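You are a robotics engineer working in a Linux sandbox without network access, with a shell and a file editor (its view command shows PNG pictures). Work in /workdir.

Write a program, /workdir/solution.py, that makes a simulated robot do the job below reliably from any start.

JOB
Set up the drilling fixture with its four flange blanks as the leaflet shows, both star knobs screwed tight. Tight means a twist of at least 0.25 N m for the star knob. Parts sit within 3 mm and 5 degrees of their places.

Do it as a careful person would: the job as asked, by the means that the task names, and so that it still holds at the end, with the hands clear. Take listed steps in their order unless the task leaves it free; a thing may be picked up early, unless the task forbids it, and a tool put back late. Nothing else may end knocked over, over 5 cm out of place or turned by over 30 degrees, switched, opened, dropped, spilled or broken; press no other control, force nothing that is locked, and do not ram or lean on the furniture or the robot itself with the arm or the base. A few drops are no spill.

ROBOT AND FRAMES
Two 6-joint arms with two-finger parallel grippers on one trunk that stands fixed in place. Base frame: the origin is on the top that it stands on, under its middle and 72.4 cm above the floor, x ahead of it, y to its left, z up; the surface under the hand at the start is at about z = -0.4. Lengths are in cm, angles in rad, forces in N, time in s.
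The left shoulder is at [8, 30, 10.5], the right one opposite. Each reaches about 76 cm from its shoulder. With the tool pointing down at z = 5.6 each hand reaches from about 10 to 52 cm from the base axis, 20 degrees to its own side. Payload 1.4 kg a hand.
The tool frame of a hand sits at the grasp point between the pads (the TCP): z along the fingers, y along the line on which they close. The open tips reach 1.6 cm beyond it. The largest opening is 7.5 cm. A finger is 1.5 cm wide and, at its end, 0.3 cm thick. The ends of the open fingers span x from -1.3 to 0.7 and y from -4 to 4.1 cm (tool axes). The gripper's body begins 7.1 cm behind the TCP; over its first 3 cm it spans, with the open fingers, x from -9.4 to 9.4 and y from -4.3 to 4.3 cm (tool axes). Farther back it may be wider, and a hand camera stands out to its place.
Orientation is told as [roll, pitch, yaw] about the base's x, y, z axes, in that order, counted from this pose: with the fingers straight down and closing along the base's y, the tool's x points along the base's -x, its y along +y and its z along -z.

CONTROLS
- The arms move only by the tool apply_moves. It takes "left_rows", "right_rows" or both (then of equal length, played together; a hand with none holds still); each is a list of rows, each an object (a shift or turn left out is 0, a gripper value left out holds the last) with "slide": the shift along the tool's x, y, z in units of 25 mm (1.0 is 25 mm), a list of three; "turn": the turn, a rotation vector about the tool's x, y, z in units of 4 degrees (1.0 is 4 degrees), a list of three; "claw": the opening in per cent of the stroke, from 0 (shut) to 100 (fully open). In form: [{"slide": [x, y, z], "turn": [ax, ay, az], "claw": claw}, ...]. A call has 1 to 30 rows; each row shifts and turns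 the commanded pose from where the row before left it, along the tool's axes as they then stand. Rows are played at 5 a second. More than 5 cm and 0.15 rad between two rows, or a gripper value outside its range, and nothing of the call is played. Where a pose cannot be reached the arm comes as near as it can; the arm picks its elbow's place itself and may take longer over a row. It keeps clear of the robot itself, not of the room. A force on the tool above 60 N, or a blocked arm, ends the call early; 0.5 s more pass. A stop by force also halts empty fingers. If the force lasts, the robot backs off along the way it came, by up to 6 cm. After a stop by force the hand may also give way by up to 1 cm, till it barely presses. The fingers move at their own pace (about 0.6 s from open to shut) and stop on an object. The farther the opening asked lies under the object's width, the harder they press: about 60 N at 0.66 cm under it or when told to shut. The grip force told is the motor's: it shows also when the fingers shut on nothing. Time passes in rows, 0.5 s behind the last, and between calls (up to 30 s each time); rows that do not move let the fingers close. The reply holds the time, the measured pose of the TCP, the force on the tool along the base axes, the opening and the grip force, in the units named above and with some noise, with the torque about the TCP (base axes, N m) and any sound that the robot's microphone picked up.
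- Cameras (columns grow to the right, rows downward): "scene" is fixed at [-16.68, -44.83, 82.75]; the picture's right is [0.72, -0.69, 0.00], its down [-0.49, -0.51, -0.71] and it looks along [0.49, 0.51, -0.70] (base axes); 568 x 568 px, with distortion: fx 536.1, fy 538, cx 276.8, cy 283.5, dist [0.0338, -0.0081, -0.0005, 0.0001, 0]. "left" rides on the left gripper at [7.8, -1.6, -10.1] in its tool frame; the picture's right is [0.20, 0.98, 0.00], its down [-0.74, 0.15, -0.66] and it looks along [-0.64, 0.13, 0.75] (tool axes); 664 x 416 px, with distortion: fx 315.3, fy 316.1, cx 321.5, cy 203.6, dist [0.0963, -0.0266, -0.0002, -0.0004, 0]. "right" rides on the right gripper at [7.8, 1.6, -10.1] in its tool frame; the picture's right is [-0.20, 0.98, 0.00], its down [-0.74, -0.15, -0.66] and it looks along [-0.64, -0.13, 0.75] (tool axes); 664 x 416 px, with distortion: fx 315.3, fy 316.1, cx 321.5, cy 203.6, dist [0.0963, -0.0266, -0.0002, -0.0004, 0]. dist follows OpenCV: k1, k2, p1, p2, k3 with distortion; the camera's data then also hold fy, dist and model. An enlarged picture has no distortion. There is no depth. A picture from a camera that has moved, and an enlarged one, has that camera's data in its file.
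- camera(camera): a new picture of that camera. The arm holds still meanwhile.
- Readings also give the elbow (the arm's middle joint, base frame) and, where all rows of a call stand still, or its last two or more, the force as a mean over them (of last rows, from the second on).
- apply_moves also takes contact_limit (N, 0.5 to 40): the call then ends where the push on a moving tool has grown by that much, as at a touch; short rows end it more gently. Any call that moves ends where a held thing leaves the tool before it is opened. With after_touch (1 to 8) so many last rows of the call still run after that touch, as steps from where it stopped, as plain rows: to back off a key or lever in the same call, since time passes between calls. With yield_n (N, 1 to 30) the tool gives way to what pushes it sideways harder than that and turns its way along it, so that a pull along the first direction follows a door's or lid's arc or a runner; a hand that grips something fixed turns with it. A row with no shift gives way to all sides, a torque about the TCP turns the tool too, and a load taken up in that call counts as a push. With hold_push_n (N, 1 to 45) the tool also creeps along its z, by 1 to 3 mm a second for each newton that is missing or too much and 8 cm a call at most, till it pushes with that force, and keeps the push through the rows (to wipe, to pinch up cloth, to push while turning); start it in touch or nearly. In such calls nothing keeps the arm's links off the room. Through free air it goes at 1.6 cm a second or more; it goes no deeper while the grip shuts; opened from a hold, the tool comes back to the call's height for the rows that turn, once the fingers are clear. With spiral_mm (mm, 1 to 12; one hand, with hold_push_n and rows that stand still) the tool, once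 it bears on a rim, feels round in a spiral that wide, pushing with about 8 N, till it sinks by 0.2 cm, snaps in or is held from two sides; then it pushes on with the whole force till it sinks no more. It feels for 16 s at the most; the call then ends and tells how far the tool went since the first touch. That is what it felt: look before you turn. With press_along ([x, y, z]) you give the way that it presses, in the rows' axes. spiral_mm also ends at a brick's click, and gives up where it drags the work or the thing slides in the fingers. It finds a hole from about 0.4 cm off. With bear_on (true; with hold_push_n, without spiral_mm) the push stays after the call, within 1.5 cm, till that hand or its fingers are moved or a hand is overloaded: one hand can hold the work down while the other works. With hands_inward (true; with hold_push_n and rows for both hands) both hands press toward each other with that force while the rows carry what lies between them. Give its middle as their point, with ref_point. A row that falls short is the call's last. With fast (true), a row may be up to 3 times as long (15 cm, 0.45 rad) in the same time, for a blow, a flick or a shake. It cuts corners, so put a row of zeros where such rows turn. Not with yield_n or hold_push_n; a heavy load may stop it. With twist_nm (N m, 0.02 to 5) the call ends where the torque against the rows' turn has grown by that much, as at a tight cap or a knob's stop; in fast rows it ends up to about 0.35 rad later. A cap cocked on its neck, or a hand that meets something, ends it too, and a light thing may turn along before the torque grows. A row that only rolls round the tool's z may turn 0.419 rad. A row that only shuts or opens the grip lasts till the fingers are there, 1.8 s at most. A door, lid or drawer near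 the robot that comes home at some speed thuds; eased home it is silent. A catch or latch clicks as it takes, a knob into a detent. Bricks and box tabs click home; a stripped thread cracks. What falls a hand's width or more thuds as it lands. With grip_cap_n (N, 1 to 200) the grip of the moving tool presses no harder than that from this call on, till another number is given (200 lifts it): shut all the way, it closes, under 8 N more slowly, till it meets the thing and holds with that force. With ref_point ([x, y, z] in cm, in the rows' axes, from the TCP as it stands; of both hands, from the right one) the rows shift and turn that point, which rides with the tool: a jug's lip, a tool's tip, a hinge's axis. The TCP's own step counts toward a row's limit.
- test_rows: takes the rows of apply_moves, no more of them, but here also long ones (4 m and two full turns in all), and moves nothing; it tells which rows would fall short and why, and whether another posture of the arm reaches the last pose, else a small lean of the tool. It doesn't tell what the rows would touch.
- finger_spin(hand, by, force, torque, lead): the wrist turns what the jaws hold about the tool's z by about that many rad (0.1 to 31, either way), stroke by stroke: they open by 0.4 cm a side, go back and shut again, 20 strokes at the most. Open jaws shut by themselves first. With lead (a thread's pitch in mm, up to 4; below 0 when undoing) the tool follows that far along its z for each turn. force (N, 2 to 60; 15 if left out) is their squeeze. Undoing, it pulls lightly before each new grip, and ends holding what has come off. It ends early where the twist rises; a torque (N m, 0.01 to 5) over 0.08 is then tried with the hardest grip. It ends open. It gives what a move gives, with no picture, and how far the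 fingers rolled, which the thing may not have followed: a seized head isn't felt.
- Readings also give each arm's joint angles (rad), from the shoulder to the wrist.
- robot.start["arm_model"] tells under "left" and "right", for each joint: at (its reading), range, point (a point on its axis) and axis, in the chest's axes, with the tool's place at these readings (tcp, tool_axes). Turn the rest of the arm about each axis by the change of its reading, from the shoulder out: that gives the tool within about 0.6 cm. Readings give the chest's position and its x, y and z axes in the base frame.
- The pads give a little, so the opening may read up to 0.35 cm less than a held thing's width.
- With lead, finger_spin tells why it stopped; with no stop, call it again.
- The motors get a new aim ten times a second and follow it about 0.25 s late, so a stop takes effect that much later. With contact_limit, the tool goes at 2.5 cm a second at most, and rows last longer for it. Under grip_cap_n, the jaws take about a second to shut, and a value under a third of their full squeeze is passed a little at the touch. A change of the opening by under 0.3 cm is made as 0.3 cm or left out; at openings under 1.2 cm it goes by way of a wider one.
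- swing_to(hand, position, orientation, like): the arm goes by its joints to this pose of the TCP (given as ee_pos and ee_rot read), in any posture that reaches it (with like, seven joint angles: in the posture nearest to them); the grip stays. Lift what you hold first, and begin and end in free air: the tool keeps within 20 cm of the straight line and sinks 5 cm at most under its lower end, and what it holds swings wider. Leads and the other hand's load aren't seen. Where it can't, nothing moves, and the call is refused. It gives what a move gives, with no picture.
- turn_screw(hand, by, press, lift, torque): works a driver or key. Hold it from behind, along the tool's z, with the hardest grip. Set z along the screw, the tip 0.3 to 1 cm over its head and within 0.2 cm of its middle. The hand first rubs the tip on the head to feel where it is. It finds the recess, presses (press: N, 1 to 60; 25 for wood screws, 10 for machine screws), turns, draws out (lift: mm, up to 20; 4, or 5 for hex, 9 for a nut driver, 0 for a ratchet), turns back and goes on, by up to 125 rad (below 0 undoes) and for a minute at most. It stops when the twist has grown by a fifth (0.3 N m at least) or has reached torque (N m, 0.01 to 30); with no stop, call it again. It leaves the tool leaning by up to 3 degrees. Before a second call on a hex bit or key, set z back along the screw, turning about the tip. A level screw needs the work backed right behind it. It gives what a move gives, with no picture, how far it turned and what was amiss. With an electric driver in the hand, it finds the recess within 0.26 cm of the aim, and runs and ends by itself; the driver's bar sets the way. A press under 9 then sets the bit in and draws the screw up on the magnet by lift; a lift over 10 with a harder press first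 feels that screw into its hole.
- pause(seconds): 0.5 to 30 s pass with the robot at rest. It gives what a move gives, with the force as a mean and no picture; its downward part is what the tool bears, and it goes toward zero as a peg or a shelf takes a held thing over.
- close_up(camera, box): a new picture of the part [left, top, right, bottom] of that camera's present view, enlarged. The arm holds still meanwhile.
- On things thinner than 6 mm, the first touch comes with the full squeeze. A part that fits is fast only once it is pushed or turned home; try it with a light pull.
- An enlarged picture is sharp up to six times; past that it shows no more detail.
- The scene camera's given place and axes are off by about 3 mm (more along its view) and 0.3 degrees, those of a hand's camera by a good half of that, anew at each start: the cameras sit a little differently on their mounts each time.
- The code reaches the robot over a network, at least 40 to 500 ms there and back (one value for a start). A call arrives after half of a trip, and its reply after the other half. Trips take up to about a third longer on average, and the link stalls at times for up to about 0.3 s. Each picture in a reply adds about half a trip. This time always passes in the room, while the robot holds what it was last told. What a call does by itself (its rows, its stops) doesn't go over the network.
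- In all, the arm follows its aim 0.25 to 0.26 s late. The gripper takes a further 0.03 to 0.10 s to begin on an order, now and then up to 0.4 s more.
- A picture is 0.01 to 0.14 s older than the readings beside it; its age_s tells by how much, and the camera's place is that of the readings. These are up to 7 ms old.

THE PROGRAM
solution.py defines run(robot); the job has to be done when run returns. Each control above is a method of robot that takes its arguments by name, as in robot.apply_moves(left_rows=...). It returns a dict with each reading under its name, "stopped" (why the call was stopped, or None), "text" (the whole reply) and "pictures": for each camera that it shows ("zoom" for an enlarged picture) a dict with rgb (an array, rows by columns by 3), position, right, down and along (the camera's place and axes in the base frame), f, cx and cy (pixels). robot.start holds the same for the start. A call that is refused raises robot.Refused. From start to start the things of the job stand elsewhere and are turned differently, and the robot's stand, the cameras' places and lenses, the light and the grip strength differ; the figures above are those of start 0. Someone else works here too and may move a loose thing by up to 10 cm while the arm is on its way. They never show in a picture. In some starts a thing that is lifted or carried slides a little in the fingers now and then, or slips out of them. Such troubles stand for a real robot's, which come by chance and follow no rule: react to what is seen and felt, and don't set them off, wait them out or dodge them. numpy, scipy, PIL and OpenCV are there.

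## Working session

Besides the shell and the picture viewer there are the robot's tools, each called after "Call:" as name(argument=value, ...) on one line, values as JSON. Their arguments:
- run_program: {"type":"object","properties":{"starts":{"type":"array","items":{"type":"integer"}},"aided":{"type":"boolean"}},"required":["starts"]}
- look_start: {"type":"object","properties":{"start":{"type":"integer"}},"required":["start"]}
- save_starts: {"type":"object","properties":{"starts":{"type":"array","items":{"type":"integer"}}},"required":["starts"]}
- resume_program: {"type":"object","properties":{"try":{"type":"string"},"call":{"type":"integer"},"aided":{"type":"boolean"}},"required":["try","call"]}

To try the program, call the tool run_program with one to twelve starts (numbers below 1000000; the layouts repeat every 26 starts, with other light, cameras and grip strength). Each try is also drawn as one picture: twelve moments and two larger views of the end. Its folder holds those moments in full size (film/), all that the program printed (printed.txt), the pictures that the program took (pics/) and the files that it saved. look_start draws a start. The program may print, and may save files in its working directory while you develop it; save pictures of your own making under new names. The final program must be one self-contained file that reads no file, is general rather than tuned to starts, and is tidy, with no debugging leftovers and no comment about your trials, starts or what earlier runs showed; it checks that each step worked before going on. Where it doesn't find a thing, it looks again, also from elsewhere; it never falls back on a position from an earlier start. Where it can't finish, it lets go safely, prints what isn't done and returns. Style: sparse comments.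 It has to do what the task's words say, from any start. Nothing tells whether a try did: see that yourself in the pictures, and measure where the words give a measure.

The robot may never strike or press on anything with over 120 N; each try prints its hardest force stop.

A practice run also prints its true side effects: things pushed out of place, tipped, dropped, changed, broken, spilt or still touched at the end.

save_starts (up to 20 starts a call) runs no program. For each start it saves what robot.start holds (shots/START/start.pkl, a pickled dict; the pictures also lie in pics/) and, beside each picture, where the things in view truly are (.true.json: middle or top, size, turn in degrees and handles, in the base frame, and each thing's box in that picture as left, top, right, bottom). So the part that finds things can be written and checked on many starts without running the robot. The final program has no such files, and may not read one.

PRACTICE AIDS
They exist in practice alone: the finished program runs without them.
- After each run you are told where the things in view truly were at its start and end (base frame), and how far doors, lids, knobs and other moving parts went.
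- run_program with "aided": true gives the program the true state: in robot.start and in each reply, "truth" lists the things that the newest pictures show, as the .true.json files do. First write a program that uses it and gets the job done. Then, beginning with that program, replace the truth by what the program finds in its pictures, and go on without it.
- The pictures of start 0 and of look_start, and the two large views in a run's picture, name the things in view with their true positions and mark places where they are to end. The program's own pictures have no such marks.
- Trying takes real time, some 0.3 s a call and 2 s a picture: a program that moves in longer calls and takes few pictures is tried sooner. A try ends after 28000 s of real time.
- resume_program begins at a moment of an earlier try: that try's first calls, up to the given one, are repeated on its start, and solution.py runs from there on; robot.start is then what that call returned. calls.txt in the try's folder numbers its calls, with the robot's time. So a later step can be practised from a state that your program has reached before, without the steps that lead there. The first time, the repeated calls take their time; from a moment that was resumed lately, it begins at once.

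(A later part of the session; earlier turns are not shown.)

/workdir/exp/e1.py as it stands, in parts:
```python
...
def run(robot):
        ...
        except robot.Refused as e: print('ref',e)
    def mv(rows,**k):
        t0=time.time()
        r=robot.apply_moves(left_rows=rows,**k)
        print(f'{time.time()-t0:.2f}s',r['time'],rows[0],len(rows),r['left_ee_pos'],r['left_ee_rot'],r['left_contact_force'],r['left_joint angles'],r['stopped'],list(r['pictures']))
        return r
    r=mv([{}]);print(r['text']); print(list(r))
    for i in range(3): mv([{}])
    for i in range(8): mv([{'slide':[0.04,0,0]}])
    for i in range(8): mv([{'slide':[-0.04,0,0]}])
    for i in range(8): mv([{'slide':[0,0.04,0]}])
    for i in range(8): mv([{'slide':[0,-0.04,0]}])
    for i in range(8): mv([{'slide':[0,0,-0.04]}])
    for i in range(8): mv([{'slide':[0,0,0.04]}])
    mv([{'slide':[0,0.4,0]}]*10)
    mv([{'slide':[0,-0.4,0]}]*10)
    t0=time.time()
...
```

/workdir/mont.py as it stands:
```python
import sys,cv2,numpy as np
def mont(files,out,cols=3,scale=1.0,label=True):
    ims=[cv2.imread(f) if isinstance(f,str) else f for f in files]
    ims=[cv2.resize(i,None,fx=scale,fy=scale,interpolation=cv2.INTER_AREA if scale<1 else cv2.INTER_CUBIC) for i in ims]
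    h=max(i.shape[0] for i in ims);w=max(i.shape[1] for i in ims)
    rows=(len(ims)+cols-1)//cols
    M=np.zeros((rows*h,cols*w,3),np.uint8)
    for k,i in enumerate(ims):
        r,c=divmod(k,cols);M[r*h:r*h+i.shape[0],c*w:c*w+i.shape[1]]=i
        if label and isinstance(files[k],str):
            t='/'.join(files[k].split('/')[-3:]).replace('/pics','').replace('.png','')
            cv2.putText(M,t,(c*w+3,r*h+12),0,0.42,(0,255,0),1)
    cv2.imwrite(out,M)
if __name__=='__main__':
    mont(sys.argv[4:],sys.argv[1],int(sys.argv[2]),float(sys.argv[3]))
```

```bash
cd /workdir; grep -v '^right_\|^chest\|^left_' runs/005_start0/printed.txt | sed -e "s/'slide': //" -e 's/ None \[\]//' | cut -c1-200 | awk 'NR<4||NR>9' | head -72
```

```text
/workdir/runs/005_start0 2
locating pin 0.7771005630493164 11.83 times; it has an f, cx and cy of its own {'position': array([-16.68, -44.83,  82.75]), 'right': array([ 0.7202, -0.6937,  0.    ]), 'down': array([-0.4865, -0.505
flange blank 0.7151682376861572 11.85 times; it has an f, cx and cy of its own {'position': array([-16.68, -44.83,  82.75]), 'right': array([ 0.7202, -0.6937,  0.    ]), 'down': array([-0.4865, -0.505
0.58s 2.4 {} 1 [39.76, 29.27, 11.25] [-0.018, 0.011, 0.003] [-0.4, 0.9, 1.1] [0.01, 0.438, 0.0, 1.34, 1.374, 1.553, 0.016]
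time: 2.4
left joints allow a turn about the tool's z of: [2.094, -2.094]
['stopped', 'text', 'time', 'left_ee_pos', 'left_ee_rot', 'left_contact_force', 'left_mean force', 'left_torque', 'left_opening', 'left_grasp_force', 'left_joint angles', 'left_elbow', 'right_ee_pos',
0.54s 3.2 {} 1 [39.76, 29.27, 11.25] [-0.018, 0.011, 0.003] [0.7, -0.1, 1.0] [0.01, 0.438, 0.0, 1.34, 1.374, 1.553, 0.016]
0.52s 4.1 {} 1 [39.76, 29.27, 11.25] [-0.018, 0.011, 0.003] [-1.3, -1.1, 0.5] [0.01, 0.438, 0.0, 1.34, 1.374, 1.553, 0.016]
0.55s 4.9 {} 1 [39.76, 29.27, 11.25] [-0.018, 0.011, 0.003] [-0.7, 0.5, -0.7] [0.01, 0.438, 0.0, 1.34, 1.374, 1.553, 0.016]
0.53s 5.7 {[0.04, 0, 0]} 1 [39.76, 29.28, 11.25] [-0.018, 0.011, 0.005] [0.7, 1.0, 1.1] [0.01, 0.438, 0.0, 1.34, 1.372, 1.553, 0.016]
0.94s 6.5 {[0.04, 0, 0]} 1 [39.75, 29.27, 11.25] [-0.018, 0.011, 0.005] [2.7, -0.4, 2.0] [0.01, 0.438, 0.0, 1.342, 1.372, 1.553, 0.016]
0.62s 7.5 {[0.04, 0, 0]} 1 [39.75, 29.25, 11.25] [-0.018, 0.009, 0.003] [3.4, -0.1, 1.9] [0.012, 0.436, 0.0, 1.342, 1.372, 1.553, 0.016]
0.55s 8.3 {[0.04, 0, 0]} 1 [39.63, 29.24, 11.14] [-0.018, 0.014, 0.003] [4.8, -0.8, 2.7] [0.01, 0.436, 0.0, 1.346, 1.372, 1.553, 0.016]
0.58s 9.2 {[0.04, 0, 0]} 1 [39.43, 29.25, 10.98] [-0.018, 0.023, 0.005] [4.6, 0.5, 1.7] [0.01, 0.436, 0.0, 1.356, 1.372, 1.553, 0.016]
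0.65s 10.2 {[0.04, 0, 0]} 1 [39.29, 29.25, 10.86] [-0.017, 0.028, 0.004] [5.4, 0.7, 1.7] [0.012, 0.436, 0.0, 1.361, 1.372, 1.553, 0.016]
0.55s 11.0 {[0.04, 0, 0]} 1 [39.19, 29.29, 10.77] [-0.018, 0.032, 0.005] [5.4, 0.5, 1.6] [0.01, 0.436, 0.0, 1.367, 1.372, 1.553, 0.016]
0.88s 11.8 {[0.04, 0, 0]} 1 [39.11, 29.23, 10.74] [-0.018, 0.035, 0.003] [5.0, 0.4, 1.2] [0.012, 0.435, 0.0, 1.37, 1.372, 1.553, 0.016]
0.50s 12.7 {[-0.04, 0, 0]} 1 [39.11, 29.23, 10.74] [-0.018, 0.035, 0.003] [5.6, 0.3, 1.9] [0.012, 0.435, 0.0, 1.37, 1.372, 1.553, 0.016]
0.58s 13.5 {[-0.04, 0, 0]} 1 [39.12, 29.27, 10.74] [-0.018, 0.035, 0.005] [3.7, 0.4, 0.9] [0.01, 0.435, 0.0, 1.37, 1.372, 1.553, 0.016]
0.59s 14.3 {[-0.04, 0, 0]} 1 [39.12, 29.25, 10.74] [-0.018, 0.035, 0.003] [2.9, 0.3, 0.3] [0.012, 0.435, 0.0, 1.37, 1.372, 1.553, 0.016]
0.54s 15.1 {[-0.04, 0, 0]} 1 [39.12, 29.24, 10.74] [-0.018, 0.035, 0.003] [1.5, -0.7, -0.8] [0.012, 0.435, 0.0, 1.37, 1.372, 1.553, 0.016]
0.54s 15.9 {[-0.04, 0, 0]} 1 [39.12, 29.28, 10.74] [-0.018, 0.035, 0.005] [0.9, 0.6, -1.2] [0.01, 0.436, 0.0, 1.368, 1.372, 1.553, 0.016]
0.64s 16.8 {[-0.04, 0, 0]} 1 [39.13, 29.26, 10.74] [-0.018, 0.035, 0.003] [-1.3, -0.2, -1.7] [0.01, 0.436, 0.0, 1.368, 1.372, 1.553, 0.016]
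1.00s 17.7 {[-0.04, 0, 0]} 1 [39.13, 29.25, 10.75] [-0.018, 0.037, 0.003] [-2.7, -0.3, -2.0] [0.012, 0.436, 0.0, 1.368, 1.374, 1.553, 0.016]
0.59s 18.5 {[-0.04, 0, 0]} 1 [39.3, 29.27, 10.89] [-0.017, 0.03, 0.003] [-2.6, 0.0, -1.6] [0.012, 0.436, 0.0, 1.36, 1.374, 1.553, 0.016]
0.58s 19.3 {[0, 0.04, 0]} 1 [39.3, 29.3, 10.89] [-0.017, 0.03, 0.005] [-3.1, 0.4, -2.1] [0.01, 0.436, 0.0, 1.36, 1.374, 1.553, 0.016]
0.57s 20.2 {[0, 0.04, 0]} 1 [39.31, 29.34, 10.89] [-0.017, 0.03, 0.005] [-3.2, -0.4, -2.7] [0.009, 0.436, 0.0, 1.36, 1.374, 1.553, 0.016]
0.56s 21.0 {[0, 0.04, 0]} 1 [39.31, 29.35, 10.89] [-0.017, 0.03, 0.005] [-2.0, -0.8, -2.3] [0.009, 0.436, 0.0, 1.36, 1.374, 1.553, 0.016]
0.59s 21.9 {[0, 0.04, 0]} 1 [39.31, 29.41, 10.9] [-0.018, 0.028, 0.008] [-2.6, -0.9, -1.5] [0.007, 0.436, 0.0, 1.361, 1.374, 1.553, 0.014]
0.97s 22.7 {[0, 0.04, 0]} 1 [39.3, 29.48, 10.89] [-0.018, 0.028, 0.008] [-2.4, -0.7, -1.7] [0.005, 0.436, 0.0, 1.361, 1.374, 1.553, 0.014]
0.57s 23.6 {[0, 0.04, 0]} 1 [39.31, 29.56, 10.89] [-0.018, 0.028, 0.008] [-2.4, -0.9, -0.7] [0.002, 0.436, 0.0, 1.361, 1.374, 1.553, 0.012]
0.58s 24.4 {[0, 0.04, 0]} 1 [39.31, 29.71, 10.89] [-0.018, 0.028, 0.01] [-1.8, -0.9, -0.4] [-0.002, 0.436, 0.0, 1.361, 1.374, 1.553, 0.009]
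0.57s 25.2 {[0, 0.04, 0]} 1 [39.28, 29.78, 10.89] [-0.018, 0.028, 0.008] [-2.6, -0.1, -1.8] [-0.003, 0.436, 0.0, 1.361, 1.374, 1.553, 0.007]
0.55s 26.1 {[0, -0.04, 0]} 1 [39.28, 29.78, 10.89] [-0.018, 0.028, 0.008] [-2.7, -0.5, -2.2] [-0.003, 0.436, 0.0, 1.361, 1.374, 1.553, 0.005]
0.56s 26.9 {[0, -0.04, 0]} 1 [39.28, 29.76, 10.89] [-0.018, 0.028, 0.008] [-2.4, -0.2, -2.2] [-0.002, 0.436, 0.0, 1.361, 1.374, 1.553, 0.007]
0.89s 27.7 {[0, -0.04, 0]} 1 [39.28, 29.76, 10.89] [-0.018, 0.028, 0.008] [-2.8, -0.5, -1.6] [-0.002, 0.436, 0.0, 1.361, 1.374, 1.553, 0.007]
0.56s 28.6 {[0, -0.04, 0]} 1 [39.31, 29.68, 10.88] [-0.018, 0.028, 0.007] [-3.0, 0.0, -1.9] [0.0, 0.436, 0.0, 1.361, 1.374, 1.553, 0.007]
0.56s 29.4 {[0, -0.04, 0]} 1 [39.3, 29.65, 10.88] [-0.017, 0.03, 0.005] [-3.6, -0.6, -2.7] [0.0, 0.436, 0.0, 1.36, 1.374, 1.553, 0.007]
0.56s 30.2 {[0, -0.04, 0]} 1 [39.34, 29.6, 10.93] [-0.018, 0.026, 0.005] [-3.8, -0.3, -1.9] [0.002, 0.436, 0.0, 1.358, 1.374, 1.553, 0.007]
0.61s 31.1 {[0, -0.04, 0]} 1 [39.35, 29.59, 10.93] [-0.018, 0.026, 0.005] [-3.4, 0.6, -1.0] [0.002, 0.436, 0.0, 1.358, 1.374, 1.553, 0.007]
0.55s 31.9 {[0, -0.04, 0]} 1 [39.35, 29.59, 10.93] [-0.018, 0.026, 0.005] [-2.5, 0.9, -1.7] [0.003, 0.436, 0.0, 1.358, 1.374, 1.553, 0.007]
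0.87s 32.7 {[0, 0, -0.04]} 1 [39.34, 29.59, 10.93] [-0.018, 0.026, 0.005] [-2.5, 0.1, -2.4] [0.003, 0.436, 0.0, 1.358, 1.374, 1.553, 0.007]
0.57s 33.6 {[0, 0, -0.04]} 1 [39.42, 29.58, 11.02] [-0.017, 0.024, 0.005] [-3.4, 0.1, -1.7] [0.003, 0.436, 0.0, 1.354, 1.374, 1.553, 0.007]
0.56s 34.4 {[0, 0, -0.04]} 1 [39.6, 29.58, 11.2] [-0.018, 0.016, 0.005] [-4.1, 0.0, -2.2] [0.003, 0.436, 0.0, 1.346, 1.375, 1.553, 0.007]
0.54s 35.2 {[0, 0, -0.04]} 1 [39.59, 29.58, 11.21] [-0.018, 0.016, 0.005] [-2.7, 0.4, -2.0] [0.003, 0.436, 0.0, 1.346, 1.375, 1.553, 0.007]
0.50s 36.1 {[0, 0, -0.04]} 1 [39.56, 29.58, 11.23] [-0.018, 0.018, 0.005] [-2.8, 0.8, -1.9] [0.003, 0.436, 0.0, 1.346, 1.377, 1.553, 0.007]
0.57s 37.0 {[0, 0, -0.04]} 1 [39.61, 29.57, 11.4] [-0.018, 0.016, 0.005] [-2.4, 0.5, -1.8] [0.003, 0.436, 0.0, 1.337, 1.382, 1.553, 0.007]
0.94s 37.8 {[0, 0, -0.04]} 1 [39.58, 29.61, 11.43] [-0.018, 0.018, 0.005] [-4.3, 0.0, -2.0] [0.003, 0.436, 0.0, 1.335, 1.386, 1.553, 0.007]
0.61s 38.7 {[0, 0, -0.04]} 1 [39.55, 29.54, 11.56] [-0.018, 0.018, 0.003] [-3.3, 0.7, -1.3] [0.003, 0.436, 0.0, 1.332, 1.391, 1.553, 0.007]
0.54s 39.5 {[0, 0, 0.04]} 1 [39.54, 29.55, 11.56] [-0.018, 0.018, 0.003] [-3.2, 0.1, -2.5] [0.003, 0.436, 0.0, 1.332, 1.391, 1.553, 0.007]
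0.58s 40.4 {[0, 0, 0.04]} 1 [39.56, 29.55, 11.56] [-0.018, 0.018, 0.003] [-3.1, 1.0, -1.1] [0.003, 0.436, 0.0, 1.332, 1.389, 1.553, 0.007]
0.55s 41.2 {[0, 0, 0.04]} 1 [39.57, 29.55, 11.55] [-0.018, 0.018, 0.003] [-2.3, 0.1, -1.2] [0.003, 0.436, 0.0, 1.332, 1.389, 1.553, 0.007]
0.55s 42.0 {[0, 0, 0.04]} 1 [39.58, 29.54, 11.54] [-0.018, 0.016, 0.003] [-0.8, 0.1, -0.5] [0.003, 0.436, 0.0, 1.332, 1.389, 1.553, 0.007]
0.56s 42.8 {[0, 0, 0.04]} 1 [39.58, 29.55, 11.54] [-0.018, 0.016, 0.003] [-0.7, 1.1, -0.8] [0.003, 0.436, 0.0, 1.332, 1.389, 1.553, 0.007]
0.96s 43.6 {[0, 0, 0.04]} 1 [39.59, 29.55, 11.54] [-0.018, 0.016, 0.003] [-0.5, -0.4, -0.9] [0.003, 0.436, 0.0, 1.332, 1.388, 1.553, 0.007]
0.54s 44.4 {[0, 0, 0.04]} 1 [39.59, 29.54, 11.53] [-0.018, 0.016, 0.003] [1.4, 0.9, 0.9] [0.003, 0.436, 0.0, 1.333, 1.388, 1.553, 0.007]
0.56s 45.3 {[0, 0, 0.04]} 1 [39.63, 29.53, 11.51] [-0.018, 0.014, 0.003] [1.5, 0.7, 1.6] [0.003, 0.436, 0.0, 1.333, 1.386, 1.553, 0.007]
1.96s 48.1 {[0, 0.4, 0]} 10 [39.39, 38.97, 11.35] [-0.016, 0.005, 0.016] [-5.3, -0.9, -2.0] [-0.241, 0.466, 0.0, 1.295, 1.389, 1.555, -0.225]
2.17s 50.7 {[0, -0.4, 0]} 10 [39.78, 29.56, 10.71] [-0.017, 0.037, -0.007] [5.7, 0.4, 1.9] [0.003, 0.466, 0.0, 1.328, 1.386, 1.553, -0.002]
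0.9218688011169434 time: 52.0
0.59s 52.8 {} 1 [32.42, 14.49, 13.92] [-0.017, -0.009, -0.014] [2.3, -1.3, 1.7] [0.463, 0.269, 0.0, 1.463, 1.396, 1.559, 0.449]
{'stopped': None, 'text': 'left hand would fall short: row 1, 2, 3, 4 (row 1: joint 4 at its end (1 is at the shoulder); short by 2.0 cm and 0.0 rad; no clear posture reaches the last pose from here)'
0.7797930240631104 taken ['stopped', 'text', 'taken', 'truth', 'pictures']
3.1793553829193115 time: 58.9
```

```bash
cd /workdir; ls runs/005_start0/pics | head -40; cat runs/005_start0/pics/001_zoom.json; python mont.py /tmp/a.png 4 0.8 runs/005_start0/pics/00[1-8]_zoom.png
```

```text
000_left.json
000_left.png
000_right.json
000_right.png
000_scene.json
000_scene.png
001_zoom.json
001_zoom.png
002_zoom.json
002_zoom.png
003_zoom.json
003_zoom.png
004_zoom.json
004_zoom.png
005_zoom.json
005_zoom.png
006_zoom.json
006_zoom.png
007_zoom.json
007_zoom.png
008_zoom.json
008_zoom.png
075_left.json
075_left.png
{"position": [-16.68, -44.83, 82.75], "right": [0.7202, -0.6937, 0.0], "down": [-0.4865, -0.5051, -0.7128], "along": [0.4945, 0.5134, -0.7013], "f": 6342.4, "cx": -247.0, "cy": 421.8, "age_s": 0.018}
```

View /tmp/a.png

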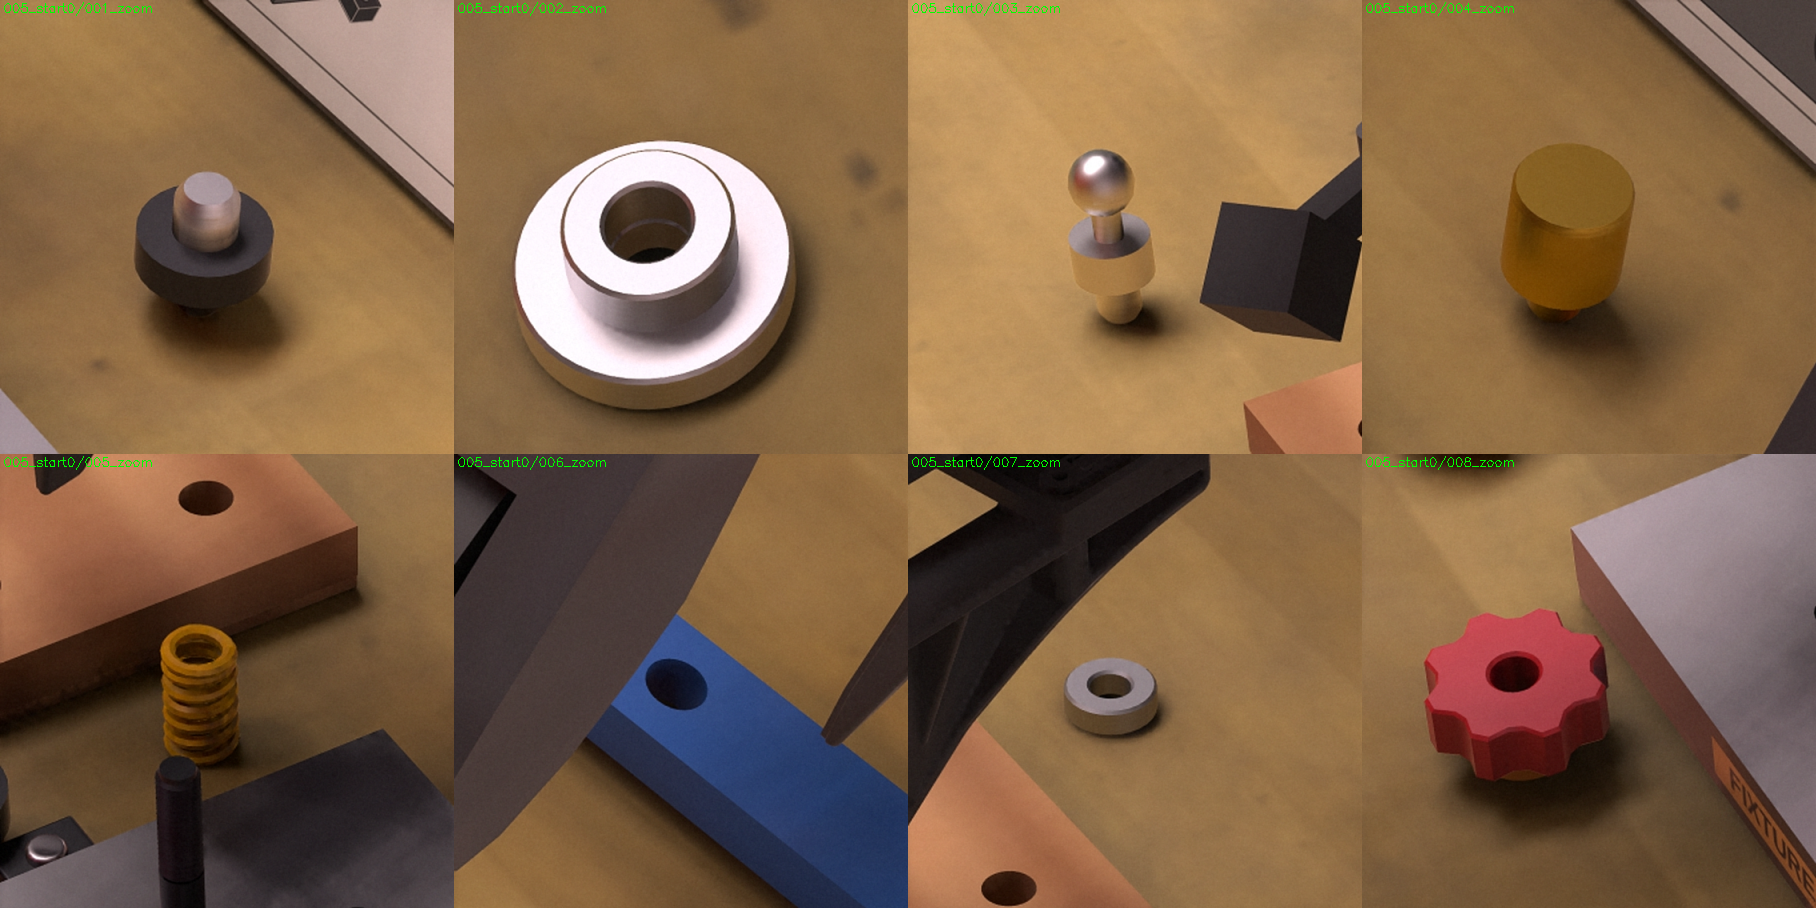

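```bash
cd /workdir; python - <<'EOF'
import pickle,numpy as np,json
np.set_printoptions(precision=3,suppress=True,linewidth=160)
for s in (0,8,13,14,15,16,19,21,22,24):
    d=pickle.load(open(f'shots/{s}/start.pkl','rb'))
    m=d['arm_model']['left'];P=np.array(m['point']);m2=d['arm_model']['right']
    print(s,d['chest position'],P[0],m2['point'][0],np.linalg.norm(np.diff(P,axis=0),axis=1),d['left_ee_pos'],d['left_ee_rot'],d['right_ee_pos'],d['right_ee_rot'],d['pictures']['scene']['position'],d['pictures']['scene']['f'])
c=json.load(open('runs/001_start0/pics/007_zoom.json'))
def hit(u,v,z):
    r=np.array(c['along'])+np.array(c['right'])*(u-c['cx'])/c['f']+np.array(c['down'])*(v-c['cy'])/c['f']
    p=np.array(c['position']);return p+r*(z-p[2])/r[2]
for z in (1.4,1.6,1.8,2.0): print(z,hit(260,458,z),hit(260,481,-0.4))
z=1.7
C=np.array([hit(*p,z) for p in [(49,171),(290,72),(522,331),(260,458)]]);o=C.mean(0)
ex=C[0]+C[1]-C[2]-C[3];ex/=np.linalg.norm(ex);ey=np.cross([0,0,1],ex);R=np.array([ex,ey,[0,0,1]])
print(o,ex);print((C-o)@R.T)
print((np.array([hit(*p,z) for p in [(150,201),(280,146),(208,276),(341,217),(271,357),(408,293),(216,173),(340,324)]])-o)@R.T)
for zz in (8,9,9.5,10): print(zz,(hit(343,239,zz)-o)@R.T)
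for s in range(26):
    d=pickle.load(open(f'shots/{s}/start.pkl','rb'));print(s,d['pictures']['scene']['position'].round(0),end='; ')
EOF
```

```text
0 [-0.02, -0.01, 10.52] [ 6.   30.   -4.09] [6.0, -30.0, -4.09] [ 4.553  0.    26.403 25.225  8.386  5.293] [39.75, 29.3, 11.25] [-0.018, 0.011, 0.005] [39.83, -29.32, 12.1] [0.014, 0.019, 0.005] [-16.68 -44.83  82.75] 536.1
8 [-0.01, -0.0, 10.51] [ 6.   30.   -4.09] [6.0, -30.0, -4.09] [ 4.553  0.    26.4   25.219  8.392  5.291] [18.76, 63.1, 10.62] [0.005, 0.007, 0.021] [39.7, -29.41, 12.1] [0.01, 0.023, -0.011] [-37.2  -49.91 114.29] 750.4
13 [0.0, 0.01, 10.49] [ 6.   30.   -4.09] [6.0, -30.0, -4.09] [ 4.553  0.    26.404 25.226  8.387  5.286] [39.81, 29.29, 11.52] [-0.016, 0.009, 0.003] [30.69, -29.36, 12.37] [0.012, 0.011, -0.007] [ 49.33  92.4  120.2 ] 774.2
14 [-0.0, 0.02, 10.49] [ 6.   30.   -4.09] [6.0, -30.0, -4.09] [ 4.553  0.    26.403 25.225  8.386  5.293] [39.76, 29.3, 11.25] [-0.016, 0.011, 0.007] [39.75, -29.27, 12.13] [0.014, 0.023, -0.004] [  2.66 -49.83 116.15] 550.7
15 [0.02, -0.0, 10.49] [ 6.   30.   -4.09] [6.0, -30.0, -4.09] [ 4.553  0.    26.403 25.226  8.382  5.3  ] [39.84, 29.29, 11.25] [-0.014, 0.009, 0.005] [39.68, -29.36, 12.13] [0.018, 0.023, 0.017] [-29.51 -87.11  38.91] 481.7
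16 [0.01, 0.0, 10.5] [ 6.   30.   -4.09] [6.0, -30.0, -4.09] [ 4.553  0.    26.401 25.22   8.397  5.294] [18.79, 63.02, 10.64] [0.004, 0.007, 0.016] [39.81, -29.4, 12.06] [0.011, 0.021, -0.005] [ -7.52 -45.11  88.08] 546.7
19 [-0.01, 0.0, 10.49] [ 6.   30.   -4.09] [6.0, -30.0, -4.09] [ 4.553  0.    26.403 25.217  8.387  5.307] [39.88, 29.21, 11.52] [-0.016, 0.007, 0.007] [39.7, -29.36, 12.26] [0.014, 0.017, -0.009] [55.75 63.65 95.4 ] 562.4
21 [0.01, 0.0, 10.51] [ 6.   30.   -4.09] [6.0, -30.0, -4.09] [ 4.553  0.    26.407 25.224  8.383  5.295] [18.72, 63.1, 10.61] [0.007, 0.008, 0.021] [39.82, -29.38, 12.05] [0.012, 0.021, -0.007] [ 39.32 105.32  74.95] 531.2
22 [-0.01, -0.01, 10.51] [ 6.   30.   -4.09] [6.0, -30.0, -4.09] [ 4.553  0.    26.404 25.225  8.387  5.293] [39.83, 29.34, 11.26] [-0.012, 0.009, 0.005] [39.75, -29.3, 12.07] [0.016, 0.024, -0.006] [ -34.1  -118.08   96.06] 687.1
24 [-0.0, 0.01, 10.52] [ 6.   30.   -4.09] [6.0, -30.0, -4.09] [ 4.553  0.    26.402 25.222  8.387  5.293] [39.85, 29.38, 11.82] [-0.012, 0.007, 0.005] [30.98, -29.42, 29.14] [0.017, -0.501, -0.005] [ 70.92 120.22  83.89] 774.2
1.4 [23.156  0.163  1.4  ] [23.019  0.062 -0.4  ]
1.6 [23.058  0.052  1.6  ] [23.019  0.062 -0.4  ]
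1.8 [22.96  -0.059  1.8  ] [23.019  0.062 -0.4  ]
2.0 [22.862 -0.169  2.   ] [23.019  0.062 -0.4  ]
[33.879 10.322  1.7  ] [0.216 0.976 0.   ]
[[ 12.471   8.475   0.   ]
 [ 12.513  -8.475   0.   ]
 [-12.557  -8.386   0.   ]
 [-12.427   8.386   0.   ]]
[[ 7.08   4.478  0.   ]
 [ 7.067 -4.481  0.   ]
 [ 0.098  4.464  0.   ]
 [ 0.069 -4.472  0.   ]
 [-6.887  4.433  0.   ]
 [-6.924 -4.544  0.   ]
 [ 7.079 -0.009  0.   ]
 [-6.858 -0.048  0.   ]]
8 [-6.402 -0.437  6.3  ]
9 [-7.183  0.07   7.3  ]
9.5 [-7.573  0.324  7.8  ]
10 [-7.964  0.577  8.3  ]
0 [-17. -45.  83.]; 1 [-10.  31.  96.]; 2 [-13. -34.  99.]; 3 [-45.  72.  95.]; 4 [  0. -39.  95.]; 5 [-16.  45.  80.]; 6 [-34.  27.  81.]; 7 [-20.  40.  94.]; 8 [-37. -50. 114.]; 9 [-12. -48.  88.]; 10 [-14.  63. 124.]; 11 [-28.  51.  75.]; 12 [-45.  62. 112.]; 13 [ 49.  92. 120.]; 14 [  3. -50. 116.]; 15 [-30. -87.  39.]; 16 [ -8. -45.  88.]; 17 [-6. 27. 98.]; 18 [-19.  47.  68.]; 19 [56. 64. 95.]; 20 [-31.  46.  79.]; 21 [ 39. 105.  75.]; 22 [ -34. -118.   96.]; 23 [ 0. 32. 95.]; 24 [ 71. 120.  84.]; 25 [-21.  49. 130.]; 
```

```bash
cd /workdir
cat > src/10_base.py <<'EOF'
"""Sets up the drilling fixture as its leaflet shows. Lengths are in cm, angles in rad."""
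import itertools

import cv2
import numpy as np
from scipy import ndimage
from scipy.spatial import ConvexHull, cKDTree
from scipy.spatial.transform import Rotation

PI = np.pi
DEG = PI / 180
EX, EY, EZ = np.eye(3)
norm = np.linalg.norm


# ---------------------------------------------------------------- geometry

def unit(v):
    v = np.asarray(v, float)
    return v / np.maximum(norm(v, axis=-1, keepdims=True), 1e-12)


def wrap(angle, period=2 * PI):
    return (angle + period / 2) % period - period / 2


def rot(vector):
    return cv2.Rodrigues(np.asarray(vector, float))[0]


def rotvec(R):
    return Rotation.from_matrix(R).as_rotvec()


def about(axis, angle):
    """Rotation matrices about the coordinate axis 0, 1 or 2 for any array of angles."""
    c, s = np.cos(angle), np.sin(angle)
    i, j = (axis + 1) % 3, (axis + 2) % 3
    R = np.zeros(np.shape(angle) + (3, 3))
    R[..., axis, axis] = 1
    R[..., i, i] = R[..., j, j] = c
    R[..., j, i], R[..., i, j] = s, -s
    return R


def turn_onto(a, b):
    """The smallest rotation that takes direction a to direction b."""
    axis = np.cross(a, b)
    return rot(unit(axis) * np.arctan2(norm(axis), np.dot(a, b)))


def angle_between(a, b):
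    return np.arctan2(norm(np.cross(a, b)), np.dot(a, b))


def frame(p=(0, 0, 0), R=np.eye(3)):
    p = np.asarray(p, float)
    T = np.zeros(np.broadcast_shapes(p.shape[:-1], R.shape[:-2]) + (4, 4))
    T[..., :3, :3], T[..., :3, 3], T[..., 3, 3] = R, p, 1
    return T


def inverse(T):
    R = np.swapaxes(T[..., :3, :3], -1, -2)
    return frame(-(R @ T[..., :3, 3:])[..., 0], R)


def apply(T, points):
    return np.asarray(points, float) @ T[:3, :3].T + T[:3, 3]


def shifted(T, by):
    return frame(T[..., :3, 3] + by, T[..., :3, :3])


def blend(A, B, s):
    R = A[:3, :3] @ rot(s * rotvec(A[:3, :3].T @ B[:3, :3]))
    return frame(A[:3, 3] + s * (B[:3, 3] - A[:3, 3]), R)


def difference(A, B):
    """Shift and turn that lead from pose A to pose B, in A's axes."""
    D = inverse(A) @ B
    return np.r_[D[:3, 3], rotvec(D[:3, :3])]


def nudged(T, step):
    return T @ frame(step[:3], rot(step[3:6]))
EOF
cat > src/20_kin.py <<'EOF'


# ---------------------------------------------------------------- kinematics

TOOL_DOWN = np.diag([-1.0, 1.0, -1.0])
MOVING_JOINTS = [0, 1, 3, 4, 5, 6]


class Kinematics:
    """One arm, with joints counted as base yaw, three pitches, wrist swing and wrist roll."""
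    SHOULDER, UPPER, FORE, FORE_BEND, WRIST = 2.0, 26.402, 25.223, 0.2402, 7.40
    TCP = np.array([4.41, 0.0, 16.63])

    def __init__(self, model, chest):
        axes = np.array(model['axis'])
        self.base = np.array([*model['point'][0][:2], model['point'][1][2]]) + np.round(chest, 1)
        self.sign = np.array([np.sign(axes[0, 2]), 1, 1, 1, -np.sign(axes[0, 2]), -np.sign(axes[0, 2])])
        self.zero = np.array([0, 0, 0, 0, PI / 2, 0])
        ends = np.array([self.from_reading(end) for end in np.array(model['range']).T])
        self.low, self.high = ends.min(0), ends.max(0)

    def from_reading(self, angles):
        return (np.asarray(angles)[MOVING_JOINTS] - self.zero) * self.sign

    def to_reading(self, q):
        return np.insert(q * self.sign + self.zero, 2, 0.0).tolist()

    def links(self, q):
        """Frames of the upper arm, the forearm, the wrist and the tool."""
        q = np.asarray(q, float)
        yaw = about(2, q[..., 0])
        upper = frame(self.base + self.SHOULDER * yaw[..., 0], yaw @ about(1, q[..., 1]))
        fore = frame(upper[..., :3, 3] + self.UPPER * upper[..., :3, 2],
                     yaw @ about(1, q[..., 1] + q[..., 2] - self.FORE_BEND))
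        wrist = frame(fore[..., :3, 3] + self.FORE * fore[..., :3, 2],
                      yaw @ about(1, q[..., 1:4].sum(-1) - PI))
        R = wrist[..., :3, :3] @ about(0, q[..., 4]) @ about(2, q[..., 5]) @ TOOL_DOWN
        tool = frame(wrist[..., :3, 3] - self.WRIST * wrist[..., :3, 2] + R @ self.TCP, R)
        return upper, fore, wrist, tool

    def tool(self, q):
        return self.links(q)[3]

    def axes(self, q):
        """A point on each joint's axis, and the axis."""
        upper, fore, wrist, tool = self.links(q)
        centre = wrist[:3, 3] - self.WRIST * wrist[:3, 2]
        points = np.array([self.base, upper[:3, 3], fore[:3, 3], wrist[:3, 3], centre, centre])
        return points, np.array([EZ, upper[:3, 1], upper[:3, 1], upper[:3, 1], wrist[:3, 0], -tool[:3, 2]])

    def jacobian(self, q):
        points, axes = self.axes(q)
        return np.hstack([np.cross(axes, self.tool(q)[:3, 3] - points), axes]).T

    def solve(self, T):
        """Joint angles for tool poses, and how far they stay from their limits (below 0: out of reach)."""
        R = T[..., :3, :3]
        w = T[..., :3, 3] - R @ self.TCP - self.base
        yaw = np.arctan2(w[..., 1], w[..., 0])
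        M = about(2, -yaw) @ R @ TOOL_DOWN
        pitch = np.arctan2(M[..., 0, 2], M[..., 2, 2])
        swing = -np.arcsin(np.clip(M[..., 1, 2], -1, 1))
        roll = np.arctan2(M[..., 1, 0], M[..., 1, 1])
        r = np.hypot(w[..., 0], w[..., 1]) - self.SHOULDER + self.WRIST * np.sin(pitch)
        z = w[..., 2] + self.WRIST * np.cos(pitch)
        cosine = (r * r + z * z - self.UPPER ** 2 - self.FORE ** 2) / (2 * self.UPPER * self.FORE)
        bend = np.arccos(np.clip(cosine, -1, 1))
        upper = np.arctan2(r, z) - np.arctan2(self.FORE * np.sin(bend), self.UPPER + self.FORE * np.cos(bend))
        fore = bend + self.FORE_BEND
        q = np.stack([yaw, upper, fore, pitch + PI - upper - fore, swing, roll], -1)
        room = np.minimum(q - self.low, self.high - q).min(-1)
        return q, np.minimum(room, bend - 0.2 - np.maximum(cosine - 1, 0))
EOF
cat > build.py <<'EOF'
import sys,glob
def source(extra=()):
    return ''.join(open(f).read() for f in sorted(glob.glob('/workdir/src/*.py')))+''.join('\n\n'+open(f).read() for f in extra)
if __name__=='__main__':
    open('/workdir/lib.py','w').write(source())
    open('/workdir/solution.py','w').write(source(sys.argv[1:]))
    compile(open('/workdir/solution.py').read(),'solution.py','exec')
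EOF
python build.py; python - <<'EOF'
from lib import *
import pickle
np.set_printoptions(precision=4,suppress=True,linewidth=160)
for s in (0,8,24,13,16):
    d=pickle.load(open(f'shots/{s}/start.pkl','rb'))
    for h in ('left','right'):
        k=Kinematics(d['arm_model'][h],d['chest position'])
        q=k.from_reading(d['arm_model'][h]['at']);T=k.tool(q)
        M=frame(np.array(d['arm_model'][h]['tcp'])+[0,0,10.5],np.array(d['arm_model'][h]['tool_axes']).T)
        E=frame(d[h+'_ee_pos'],Rotation.from_euler('xyz',d[h+'_ee_rot']).as_matrix()@TOOL_DOWN)
        p=d['pictures'][h];C=frame(p['position'],np.array([p['right'],p['down'],p['along']]).T)
        print(difference(T,M),abs(difference(T,E)[3:]).max(),abs(k.solve(T)[0]-q).max(),difference(T,C))
print(k.low,k.high)
EOF
```

```text
[-0.0088  0.0042 -0.0019 -0.0001 -0.0001 -0.0001] 0.0006010591970593307 4.440892098500626e-16 [  7.745   -1.6266 -10.1849  -0.5999  -0.4862   1.3044]
[-0.0101  0.0014  0.0005 -0.     -0.0001  0.0001] 0.0005258452989249061 2.220446049250313e-16 [ 7.7768  1.5627 -9.951  -0.5148 -0.6304  1.6907]
[-0.0103  0.0035 -0.004  -0.0001  0.      0.0001] 0.00048205522331194766 4.440892098500626e-16 [  7.7254  -1.6127 -10.1805  -0.6006  -0.4887   1.3031]
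[-0.0071  0.0011  0.0014 -0.0001  0.0002  0.    ] 0.0008775915823390103 2.220446049250313e-16 [ 7.7528  1.558  -9.9444 -0.5159 -0.6329  1.6894]
[-0.0103  0.0019  0.0028 -0.     -0.      0.    ] 0.0006238722239899295 4.440892098500626e-16 [  7.7347  -1.6266 -10.1794  -0.5984  -0.4875   1.304 ]
[-0.0099  0.0044 -0.0043 -0.      0.      0.    ] 0.000655365353016153 2.220446049250313e-16 [ 7.7394  1.5501 -9.9593 -0.5136 -0.6329  1.6895]
[-0.007  -0.0065  0.0046  0.      0.0001 -0.    ] 0.001108658453190824 2.220446049250313e-16 [  7.7296  -1.5911 -10.1716  -0.6018  -0.4894   1.3032]
[-0.0058 -0.0002  0.0044 -0.      0.0001  0.    ] 0.0008625003426147866 2.220446049250313e-16 [ 7.7556  1.5433 -9.9511 -0.5177 -0.6337  1.6896]
[-0.0126 -0.0035 -0.0037 -0.     -0.0001  0.0001] 0.0006321228675689873 2.7755575615628914e-16 [  7.7156  -1.6151 -10.166   -0.5998  -0.4881   1.3027]
[-0.0078  0.0002  0.0032 -0.      0.0001 -0.    ] 0.0009322989841634673 6.661338147750939e-16 [ 7.7725  1.5776 -9.9761 -0.5156 -0.6329  1.6889]
[-2.5831 -1.5359  0.0349 -1.5359 -1.5359 -2.0595] [3.0194 2.0595 3.0543 1.5359 1.5359 2.0595]
```

```bash
cd /workdir; cat > exp/e2.py <<'EOF'
import pickle, time, os
def run(robot):
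    t00=time.time()
    s=int(os.getcwd().split('start')[-1])
    st=robot.start; S=st['pictures']['scene']
    C=frame(S['position'],np.array([S['right'],S['down'],S['along']]).T)
    def pr(X):
        x=apply(inverse(C),X);return S['cx']+S['f']*x[0]/x[2],S['cy']+S['f']*x[1]/x[2],x[2]
    u,v={0:(271,316),1:(248,267),5:(296,307),15:(275,329)}[s%26]
    ray=C[:3,:3]@[(u-S['cx'])/S['f'],(v-S['cy'])/S['f'],1];plate=C[:3,3]+ray*(1.6-C[2,3])/ray[2]
    K={h:Kinematics(st['arm_model'][h],st['chest position']) for h in('left','right')}
    log=[]
    def swing(h,q):
        T=K[h].tool(q)
        r=robot.swing_to(hand=h,position=T[:3,3].tolist(),orientation=Rotation.from_matrix(T[:3,:3]@TOOL_DOWN).as_euler('xyz').tolist(),like=K[h].to_reading(q))
        return r
    park={h:np.array([sg*1.2,0.2,1.2,1.3,0,0]) for h,sg in(('left',1),('right',-1))}
    for h in K: swing(h,park[h])
    def zoom(X,half,tag,**k):
        u,v,z=pr(X);w=half*S['f']/z
        try: r=robot.close_up(camera='scene',box=[u-w,v-w,u+w,v+w])
        except robot.Refused as e: print(e);return
        log.append(dict(tag=tag,pic=r['pictures']['zoom'],**k))
    seen={}
    for t in st['truth']:
        key=(t['name'],t['tilt']);seen[key]=seen.get(key,0)+1
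        if seen[key]<=2: zoom(t['centre'],8 if 'clamp' in t['name'] else 4,'part',truth=t)
    zoom(plate,17,'plate')
    rng=np.random.default_rng(s)
    for h in K:
        k=K[h];p=st['pictures'][h]
        mount=inverse(k.tool(k.from_reading(st[h+'_joint angles'])))@frame(p['position'],np.array([p['right'],p['down'],p['along']]).T)
        n=0
        while n<26:
            q=rng.uniform([-1.4,-.6,.4,0,-.7,-2],[1.4,1.2,2.4,1.5,.7,2])
            T=k.tool(q);c=T@mount;x=apply(inverse(c),plate)
            pts=apply(T,[[0,0,2],[10,0,-10],[-10,0,-8],[-4,0,-24]])
            if pts[:,2].min()<14 or pts[:,0].max()>plate[0]+11 or pts[:,0].min()<12 or T[2,2]>-.7 or x[2]<18 or x[2]>48 or abs(x[0]/x[2])>.5 or not -.42<x[1]/x[2]<-.2 or np.hypot(*(pts[:,:2]-k.base[:2]).T).min()<14: continue
            try: r=swing(h,q)
            except robot.Refused as e: print('R',str(e)[:80]);continue
            n+=1
            pic=robot.close_up(camera=h,box=[0,0,664,416])
            log.append(dict(tag='cal',h=h,cmd=q,r=r,pic=pic['pictures']['zoom'],plate=plate,truth=pic.get('truth')))
        if h=='left' and s==15:
            for roll,claw in((0,100),(1,100),(2,0),(3,0)):
                P=np.array([30,12,17.]);d=unit((P-C[:3,3])*[1,1,0]);yaw=np.arctan2(d[1],d[0])-PI/2*(1,2,2,1)[roll]
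                q,m=k.solve(frame(P,about(2,yaw)@TOOL_DOWN))
                try:
                    swing(h,q);r=robot.apply_moves(left_rows=[{'claw':claw}]*3)
                    zoom(P+[0,0,10],19,'hand',r=r)
                    log.append(dict(tag='own',pic=robot.close_up(camera=h,box=[0,0,664,416])['pictures']['zoom'],r=r))
                except robot.Refused as e: print(e,m)
        swing(h,park[h])
    pickle.dump((st,log),open('log.pkl','wb'))
    print('real',time.time()-t00, t00)
EOF
python build.py exp/e2.py
```

```text
(no output)
```

Call:
run_program(starts=[0,15,1,5], aided=true)

```text
start 0: the program ran to its end; ended at 97 s after 121 calls; force stops 0; side effects: none; picture: runs/006_start0/film.png
truly, at the start (base frame, cm): locating pin middle [50.4, 10.5, 1.4], turned 160.0 degrees; flange blank middle [11.5, -0.6, 0.7], turned 161.0 degrees; locating pin middle [30.3, 31.0, 1.4], turned -128.0 degrees; flange blank middle [28.1, -28.5, 0.7], turned 54.0 degrees; locating pin middle [36.5, 26.2, 1.4], turned -31.0 degrees; flange blank middle [14.0, 18.2, 0.7], turned 75.0 degrees; locating pin middle [14.1, 35.1, 1.4], turned 143.0 degrees; flange blank middle [25.5, -12.8, 0.7], turned -48.0 degrees; tooling ball middle [44.4, 55.7, 2.2], turned 151.0 degrees; brass setting puck middle [46.8, -4.1, 1.5], turned -139.0 degrees; lift spring middle [43.8, 25.1, 1.1], turned -43.0 degrees; bridge clamp middle [45.1, -29.0, 0.5], turned 86.0 degrees; thick washer middle [57.3, 35.8, 0.0], turned -159.0 degrees; lift spring middle [27.1, 38.0, 1.1], turned 179.0 degrees; bridge clamp middle [7.8, -10.9, 0.5], turned 112.0 degrees; thick washer middle [19.0, 24.2, 0.0], turned 125.0 degrees
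truly, at the end (base frame, cm): locating pin middle [50.4, 10.5, 1.4], turned 160.0 degrees; flange blank middle [11.5, -0.6, 0.7], turned 161.0 degrees; locating pin middle [30.3, 31.0, 1.4], turned -128.0 degrees; locating pin middle [36.5, 26.2, 1.4], turned -31.0 degrees; flange blank middle [14.0, 18.2, 0.7], turned 75.0 degrees; locating pin middle [14.1, 35.1, 1.4], turned 143.0 degrees; flange blank middle [25.5, -12.8, 0.7], turned -48.0 degrees; tooling ball middle [44.4, 55.7, 2.2], turned 151.0 degrees; brass setting puck middle [46.8, -4.1, 1.5], turned -139.0 degrees; lift spring middle [43.8, 25.1, 1.1], turned -43.0 degrees; bridge clamp middle [45.1, -29.0, 0.5], turned 86.0 degrees; thick washer middle [57.3, 35.8, 0.0], turned -159.0 degrees; lift spring middle [27.1, 38.0, 1.1], turned 179.0 degrees; bridge clamp middle [7.8, -10.9, 0.5], turned 112.0 degrees; thick washer middle [19.0, 24.2, 0.0], turned 125.0 degrees; star knob middle [25.2, 21.5, 0.8], turned 25.0 degrees
real 130.00964879989624 1799030443.269598

start 15: the program ran to its end; ended at 102 s after 138 calls; force stops 0; side effects: none; picture: runs/006_start15/film.png
truly, at the start (base frame, cm): locating pin middle [54.7, 18.0, 1.3], turned -95.0 degrees; flange blank middle [51.8, -22.9, 0.9], turned 40.0 degrees; locating pin middle [42.0, -4.7, 1.6], turned 170.0 degrees; flange blank middle [16.9, -28.1, 0.9], turned -83.0 degrees; locating pin middle [57.3, 3.3, 1.6], turned 38.0 degrees; flange blank middle [27.4, -45.7, 0.9], turned 152.0 degrees; locating pin middle [15.1, 0.3, 1.6], turned 147.0 degrees; flange blank middle [20.8, -36.5, 0.9], turned 95.0 degrees; tooling ball middle [47.6, -14.0, 2.4], turned -107.0 degrees; brass setting puck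 middle [23.8, 15.1, 1.7], turned 168.0 degrees; lift spring middle [56.8, 11.8, 1.3], turned 25.0 degrees; bridge clamp middle [46.2, -37.5, 1.0], turned 54.0 degrees; lift spring middle [48.5, -3.5, 1.3], turned 169.0 degrees; bridge clamp middle [59.5, -50.1, 0.7], turned 75.0 degrees; thick washer middle [22.8, 5.5, 0.2], turned 152.0 degrees; star knob middle [29.2, 28.4, 1.0], turned 132.0 degrees
truly, at the end (base frame, cm): locating pin middle [54.7, 18.0, 1.3], turned -95.0 degrees; flange blank middle [51.8, -22.9, 0.9], turned 40.0 degrees; locating pin middle [42.0, -4.7, 1.6], turned 170.0 degrees; flange blank middle [16.9, -28.1, 0.9], turned -83.0 degrees; locating pin middle [57.3, 3.3, 1.6], turned 38.0 degrees; flange blank middle [27.4, -45.7, 0.9], turned 152.0 degrees; locating pin middle [15.1, 0.3, 1.6], turned 147.0 degrees; flange blank middle [20.8, -36.5, 0.9], turned 95.0 degrees; tooling ball middle [47.6, -14.0, 2.4], turned -107.0 degrees; brass setting puck middle [23.8, 15.1, 1.7], turned 168.0 degrees; lift spring middle [56.8, 11.8, 1.3], turned 25.0 degrees; bridge clamp middle [46.2, -37.5, 1.0], turned 54.0 degrees; lift spring middle [48.5, -3.5, 1.3], turned 169.0 degrees; bridge clamp middle [59.5, -50.1, 0.7], turned 75.0 degrees; thick washer middle [22.8, 5.5, 0.2], turned 152.0 degrees; star knob middle [29.2, 28.4, 1.0], turned 132.0 degrees
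real 137.14835739135742 1799030444.5198958

start 1: the program ran to its end; ended at 133 s after 122 calls; force stops 0; side effects: none; picture: runs/006_start1/film.png
truly, at the start (base frame, cm): locating pin middle [50.8, 28.0, 1.5], turned 96.0 degrees; flange blank middle [51.3, -16.4, 0.7], turned -105.0 degrees; locating pin middle [45.8, -4.5, 1.5], turned 137.0 degrees; flange blank middle [8.5, -14.0, 0.7], turned -7.0 degrees; locating pin middle [44.1, 7.5, 1.5], turned -89.0 degrees; flange blank middle [18.4, -34.7, 0.7], turned -153.0 degrees; flange blank middle [39.0, -43.7, 0.7], turned -36.0 degrees; tooling ball middle [21.1, -10.5, 0.7], turned 8.0 degrees; brass setting puck middle [14.6, 14.8, 1.6], turned -155.0 degrees; lift spring middle [15.9, 22.9, 1.2], turned -136.0 degrees; bridge clamp middle [30.1, -31.4, 0.6], turned 177.0 degrees; thick washer middle [18.4, -13.8, 0.0], turned -156.0 degrees; lift spring middle [11.9, -1.3, 1.2], turned -7.0 degrees; bridge clamp middle [52.1, -39.5, 0.7], turned -2.0 degrees; thick washer middle [47.3, 1.5, 0.0], turned 7.0 degrees; star knob middle [23.9, 10.6, 0.8], turned -121.0 degrees
truly, at the end (base frame, cm): locating pin middle [50.8, 28.0, 1.5], turned 96.0 degrees; flange blank middle [51.3, -16.4, 0.7], turned -105.0 degrees; locating pin middle [45.8, -4.5, 1.5], turned 137.0 degrees; flange blank middle [8.5, -14.0, 0.7], turned -7.0 degrees; locating pin middle [44.1, 7.5, 1.5], turned -89.0 degrees; flange blank middle [18.4, -34.7, 0.7], turned -153.0 degrees; locating pin middle [26.3, 26.6, 1.5], turned 53.0 degrees; flange blank middle [39.0, -43.7, 0.7], turned -36.0 degrees; tooling ball middle [21.1, -10.5, 0.7], turned 8.0 degrees; brass setting puck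 middle [14.6, 14.8, 1.6], turned -155.0 degrees; lift spring middle [15.9, 22.9, 1.2], turned -136.0 degrees; bridge clamp middle [30.1, -31.4, 0.6], turned 177.0 degrees; thick washer middle [18.4, -13.8, 0.0], turned -156.0 degrees; lift spring middle [11.9, -1.3, 1.2], turned -7.0 degrees; bridge clamp middle [52.1, -39.5, 0.7], turned -2.0 degrees; thick washer middle [47.3, 1.5, 0.0], turned 7.0 degrees
-5.665818092486806 is not a number from 0 to 568
real 152.10512781143188 1799030444.5167599

start 5: the program ran to its end; ended at 117 s after 124 calls; force stops 0; side effects: none; picture: runs/006_start5/film.png
truly, at the start (base frame, cm): flange blank middle [4.0, -49.9, 0.7], turned 62.0 degrees; locating pin middle [36.9, 2.0, 1.1], turned -98.0 degrees; locating pin middle [48.0, -9.4, 1.4], turned -172.0 degrees; flange blank middle [23.0, -37.2, 0.7], turned -101.0 degrees; locating pin middle [27.2, 12.1, 1.1], turned 140.0 degrees; flange blank middle [46.9, -23.1, 0.7], turned 94.0 degrees; tooling ball middle [43.9, -1.5, 2.2], turned -162.0 degrees; brass setting puck middle [39.6, -27.6, 1.5], turned -83.0 degrees; lift spring middle [58.6, 5.6, 1.1], turned 117.0 degrees; bridge clamp middle [42.2, -55.0, 0.5], turned -154.0 degrees; thick washer middle [50.8, 1.5, 0.0], turned 127.0 degrees; lift spring middle [27.3, 7.2, 1.1], turned 7.0 degrees; bridge clamp middle [26.3, -58.8, 0.5], turned 21.0 degrees; thick washer middle [20.1, -0.9, 0.0], turned 29.0 degrees; star knob middle [27.1, 18.6, 0.8], turned 144.0 degrees; star knob middle [42.3, 30.6, 0.8], turned 22.0 degrees
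truly, at the end (base frame, cm): locating pin middle [53.9, 19.9, 1.4], turned 11.0 degrees; flange blank middle [4.0, -49.9, 0.7], turned 62.0 degrees; locating pin middle [36.9, 2.0, 1.1], turned -98.0 degrees; flange blank middle [16.4, -46.1, 0.7], turned -159.0 degrees; locating pin middle [48.0, -9.4, 1.4], turned -172.0 degrees; flange blank middle [23.0, -37.2, 0.7], turned -101.0 degrees; locating pin middle [27.2, 12.1, 1.1], turned 140.0 degrees; flange blank middle [46.9, -23.1, 0.7], turned 94.0 degrees; tooling ball middle [43.9, -1.5, 2.2], turned -162.0 degrees; brass setting puck middle [39.6, -27.6, 1.5], turned -83.0 degrees; lift spring middle [58.6, 5.6, 1.1], turned 117.0 degrees; bridge clamp middle [42.2, -55.0, 0.5], turned -154.0 degrees; thick washer middle [50.8, 1.5, 0.0], turned 127.0 degrees; lift spring middle [27.3, 7.2, 1.1], turned 7.0 degrees; bridge clamp middle [26.3, -58.8, 0.5], turned 21.0 degrees; thick washer middle [20.1, -0.9, 0.0], turned 29.0 degrees
real 140.47462916374207 1799030444.3829806
```

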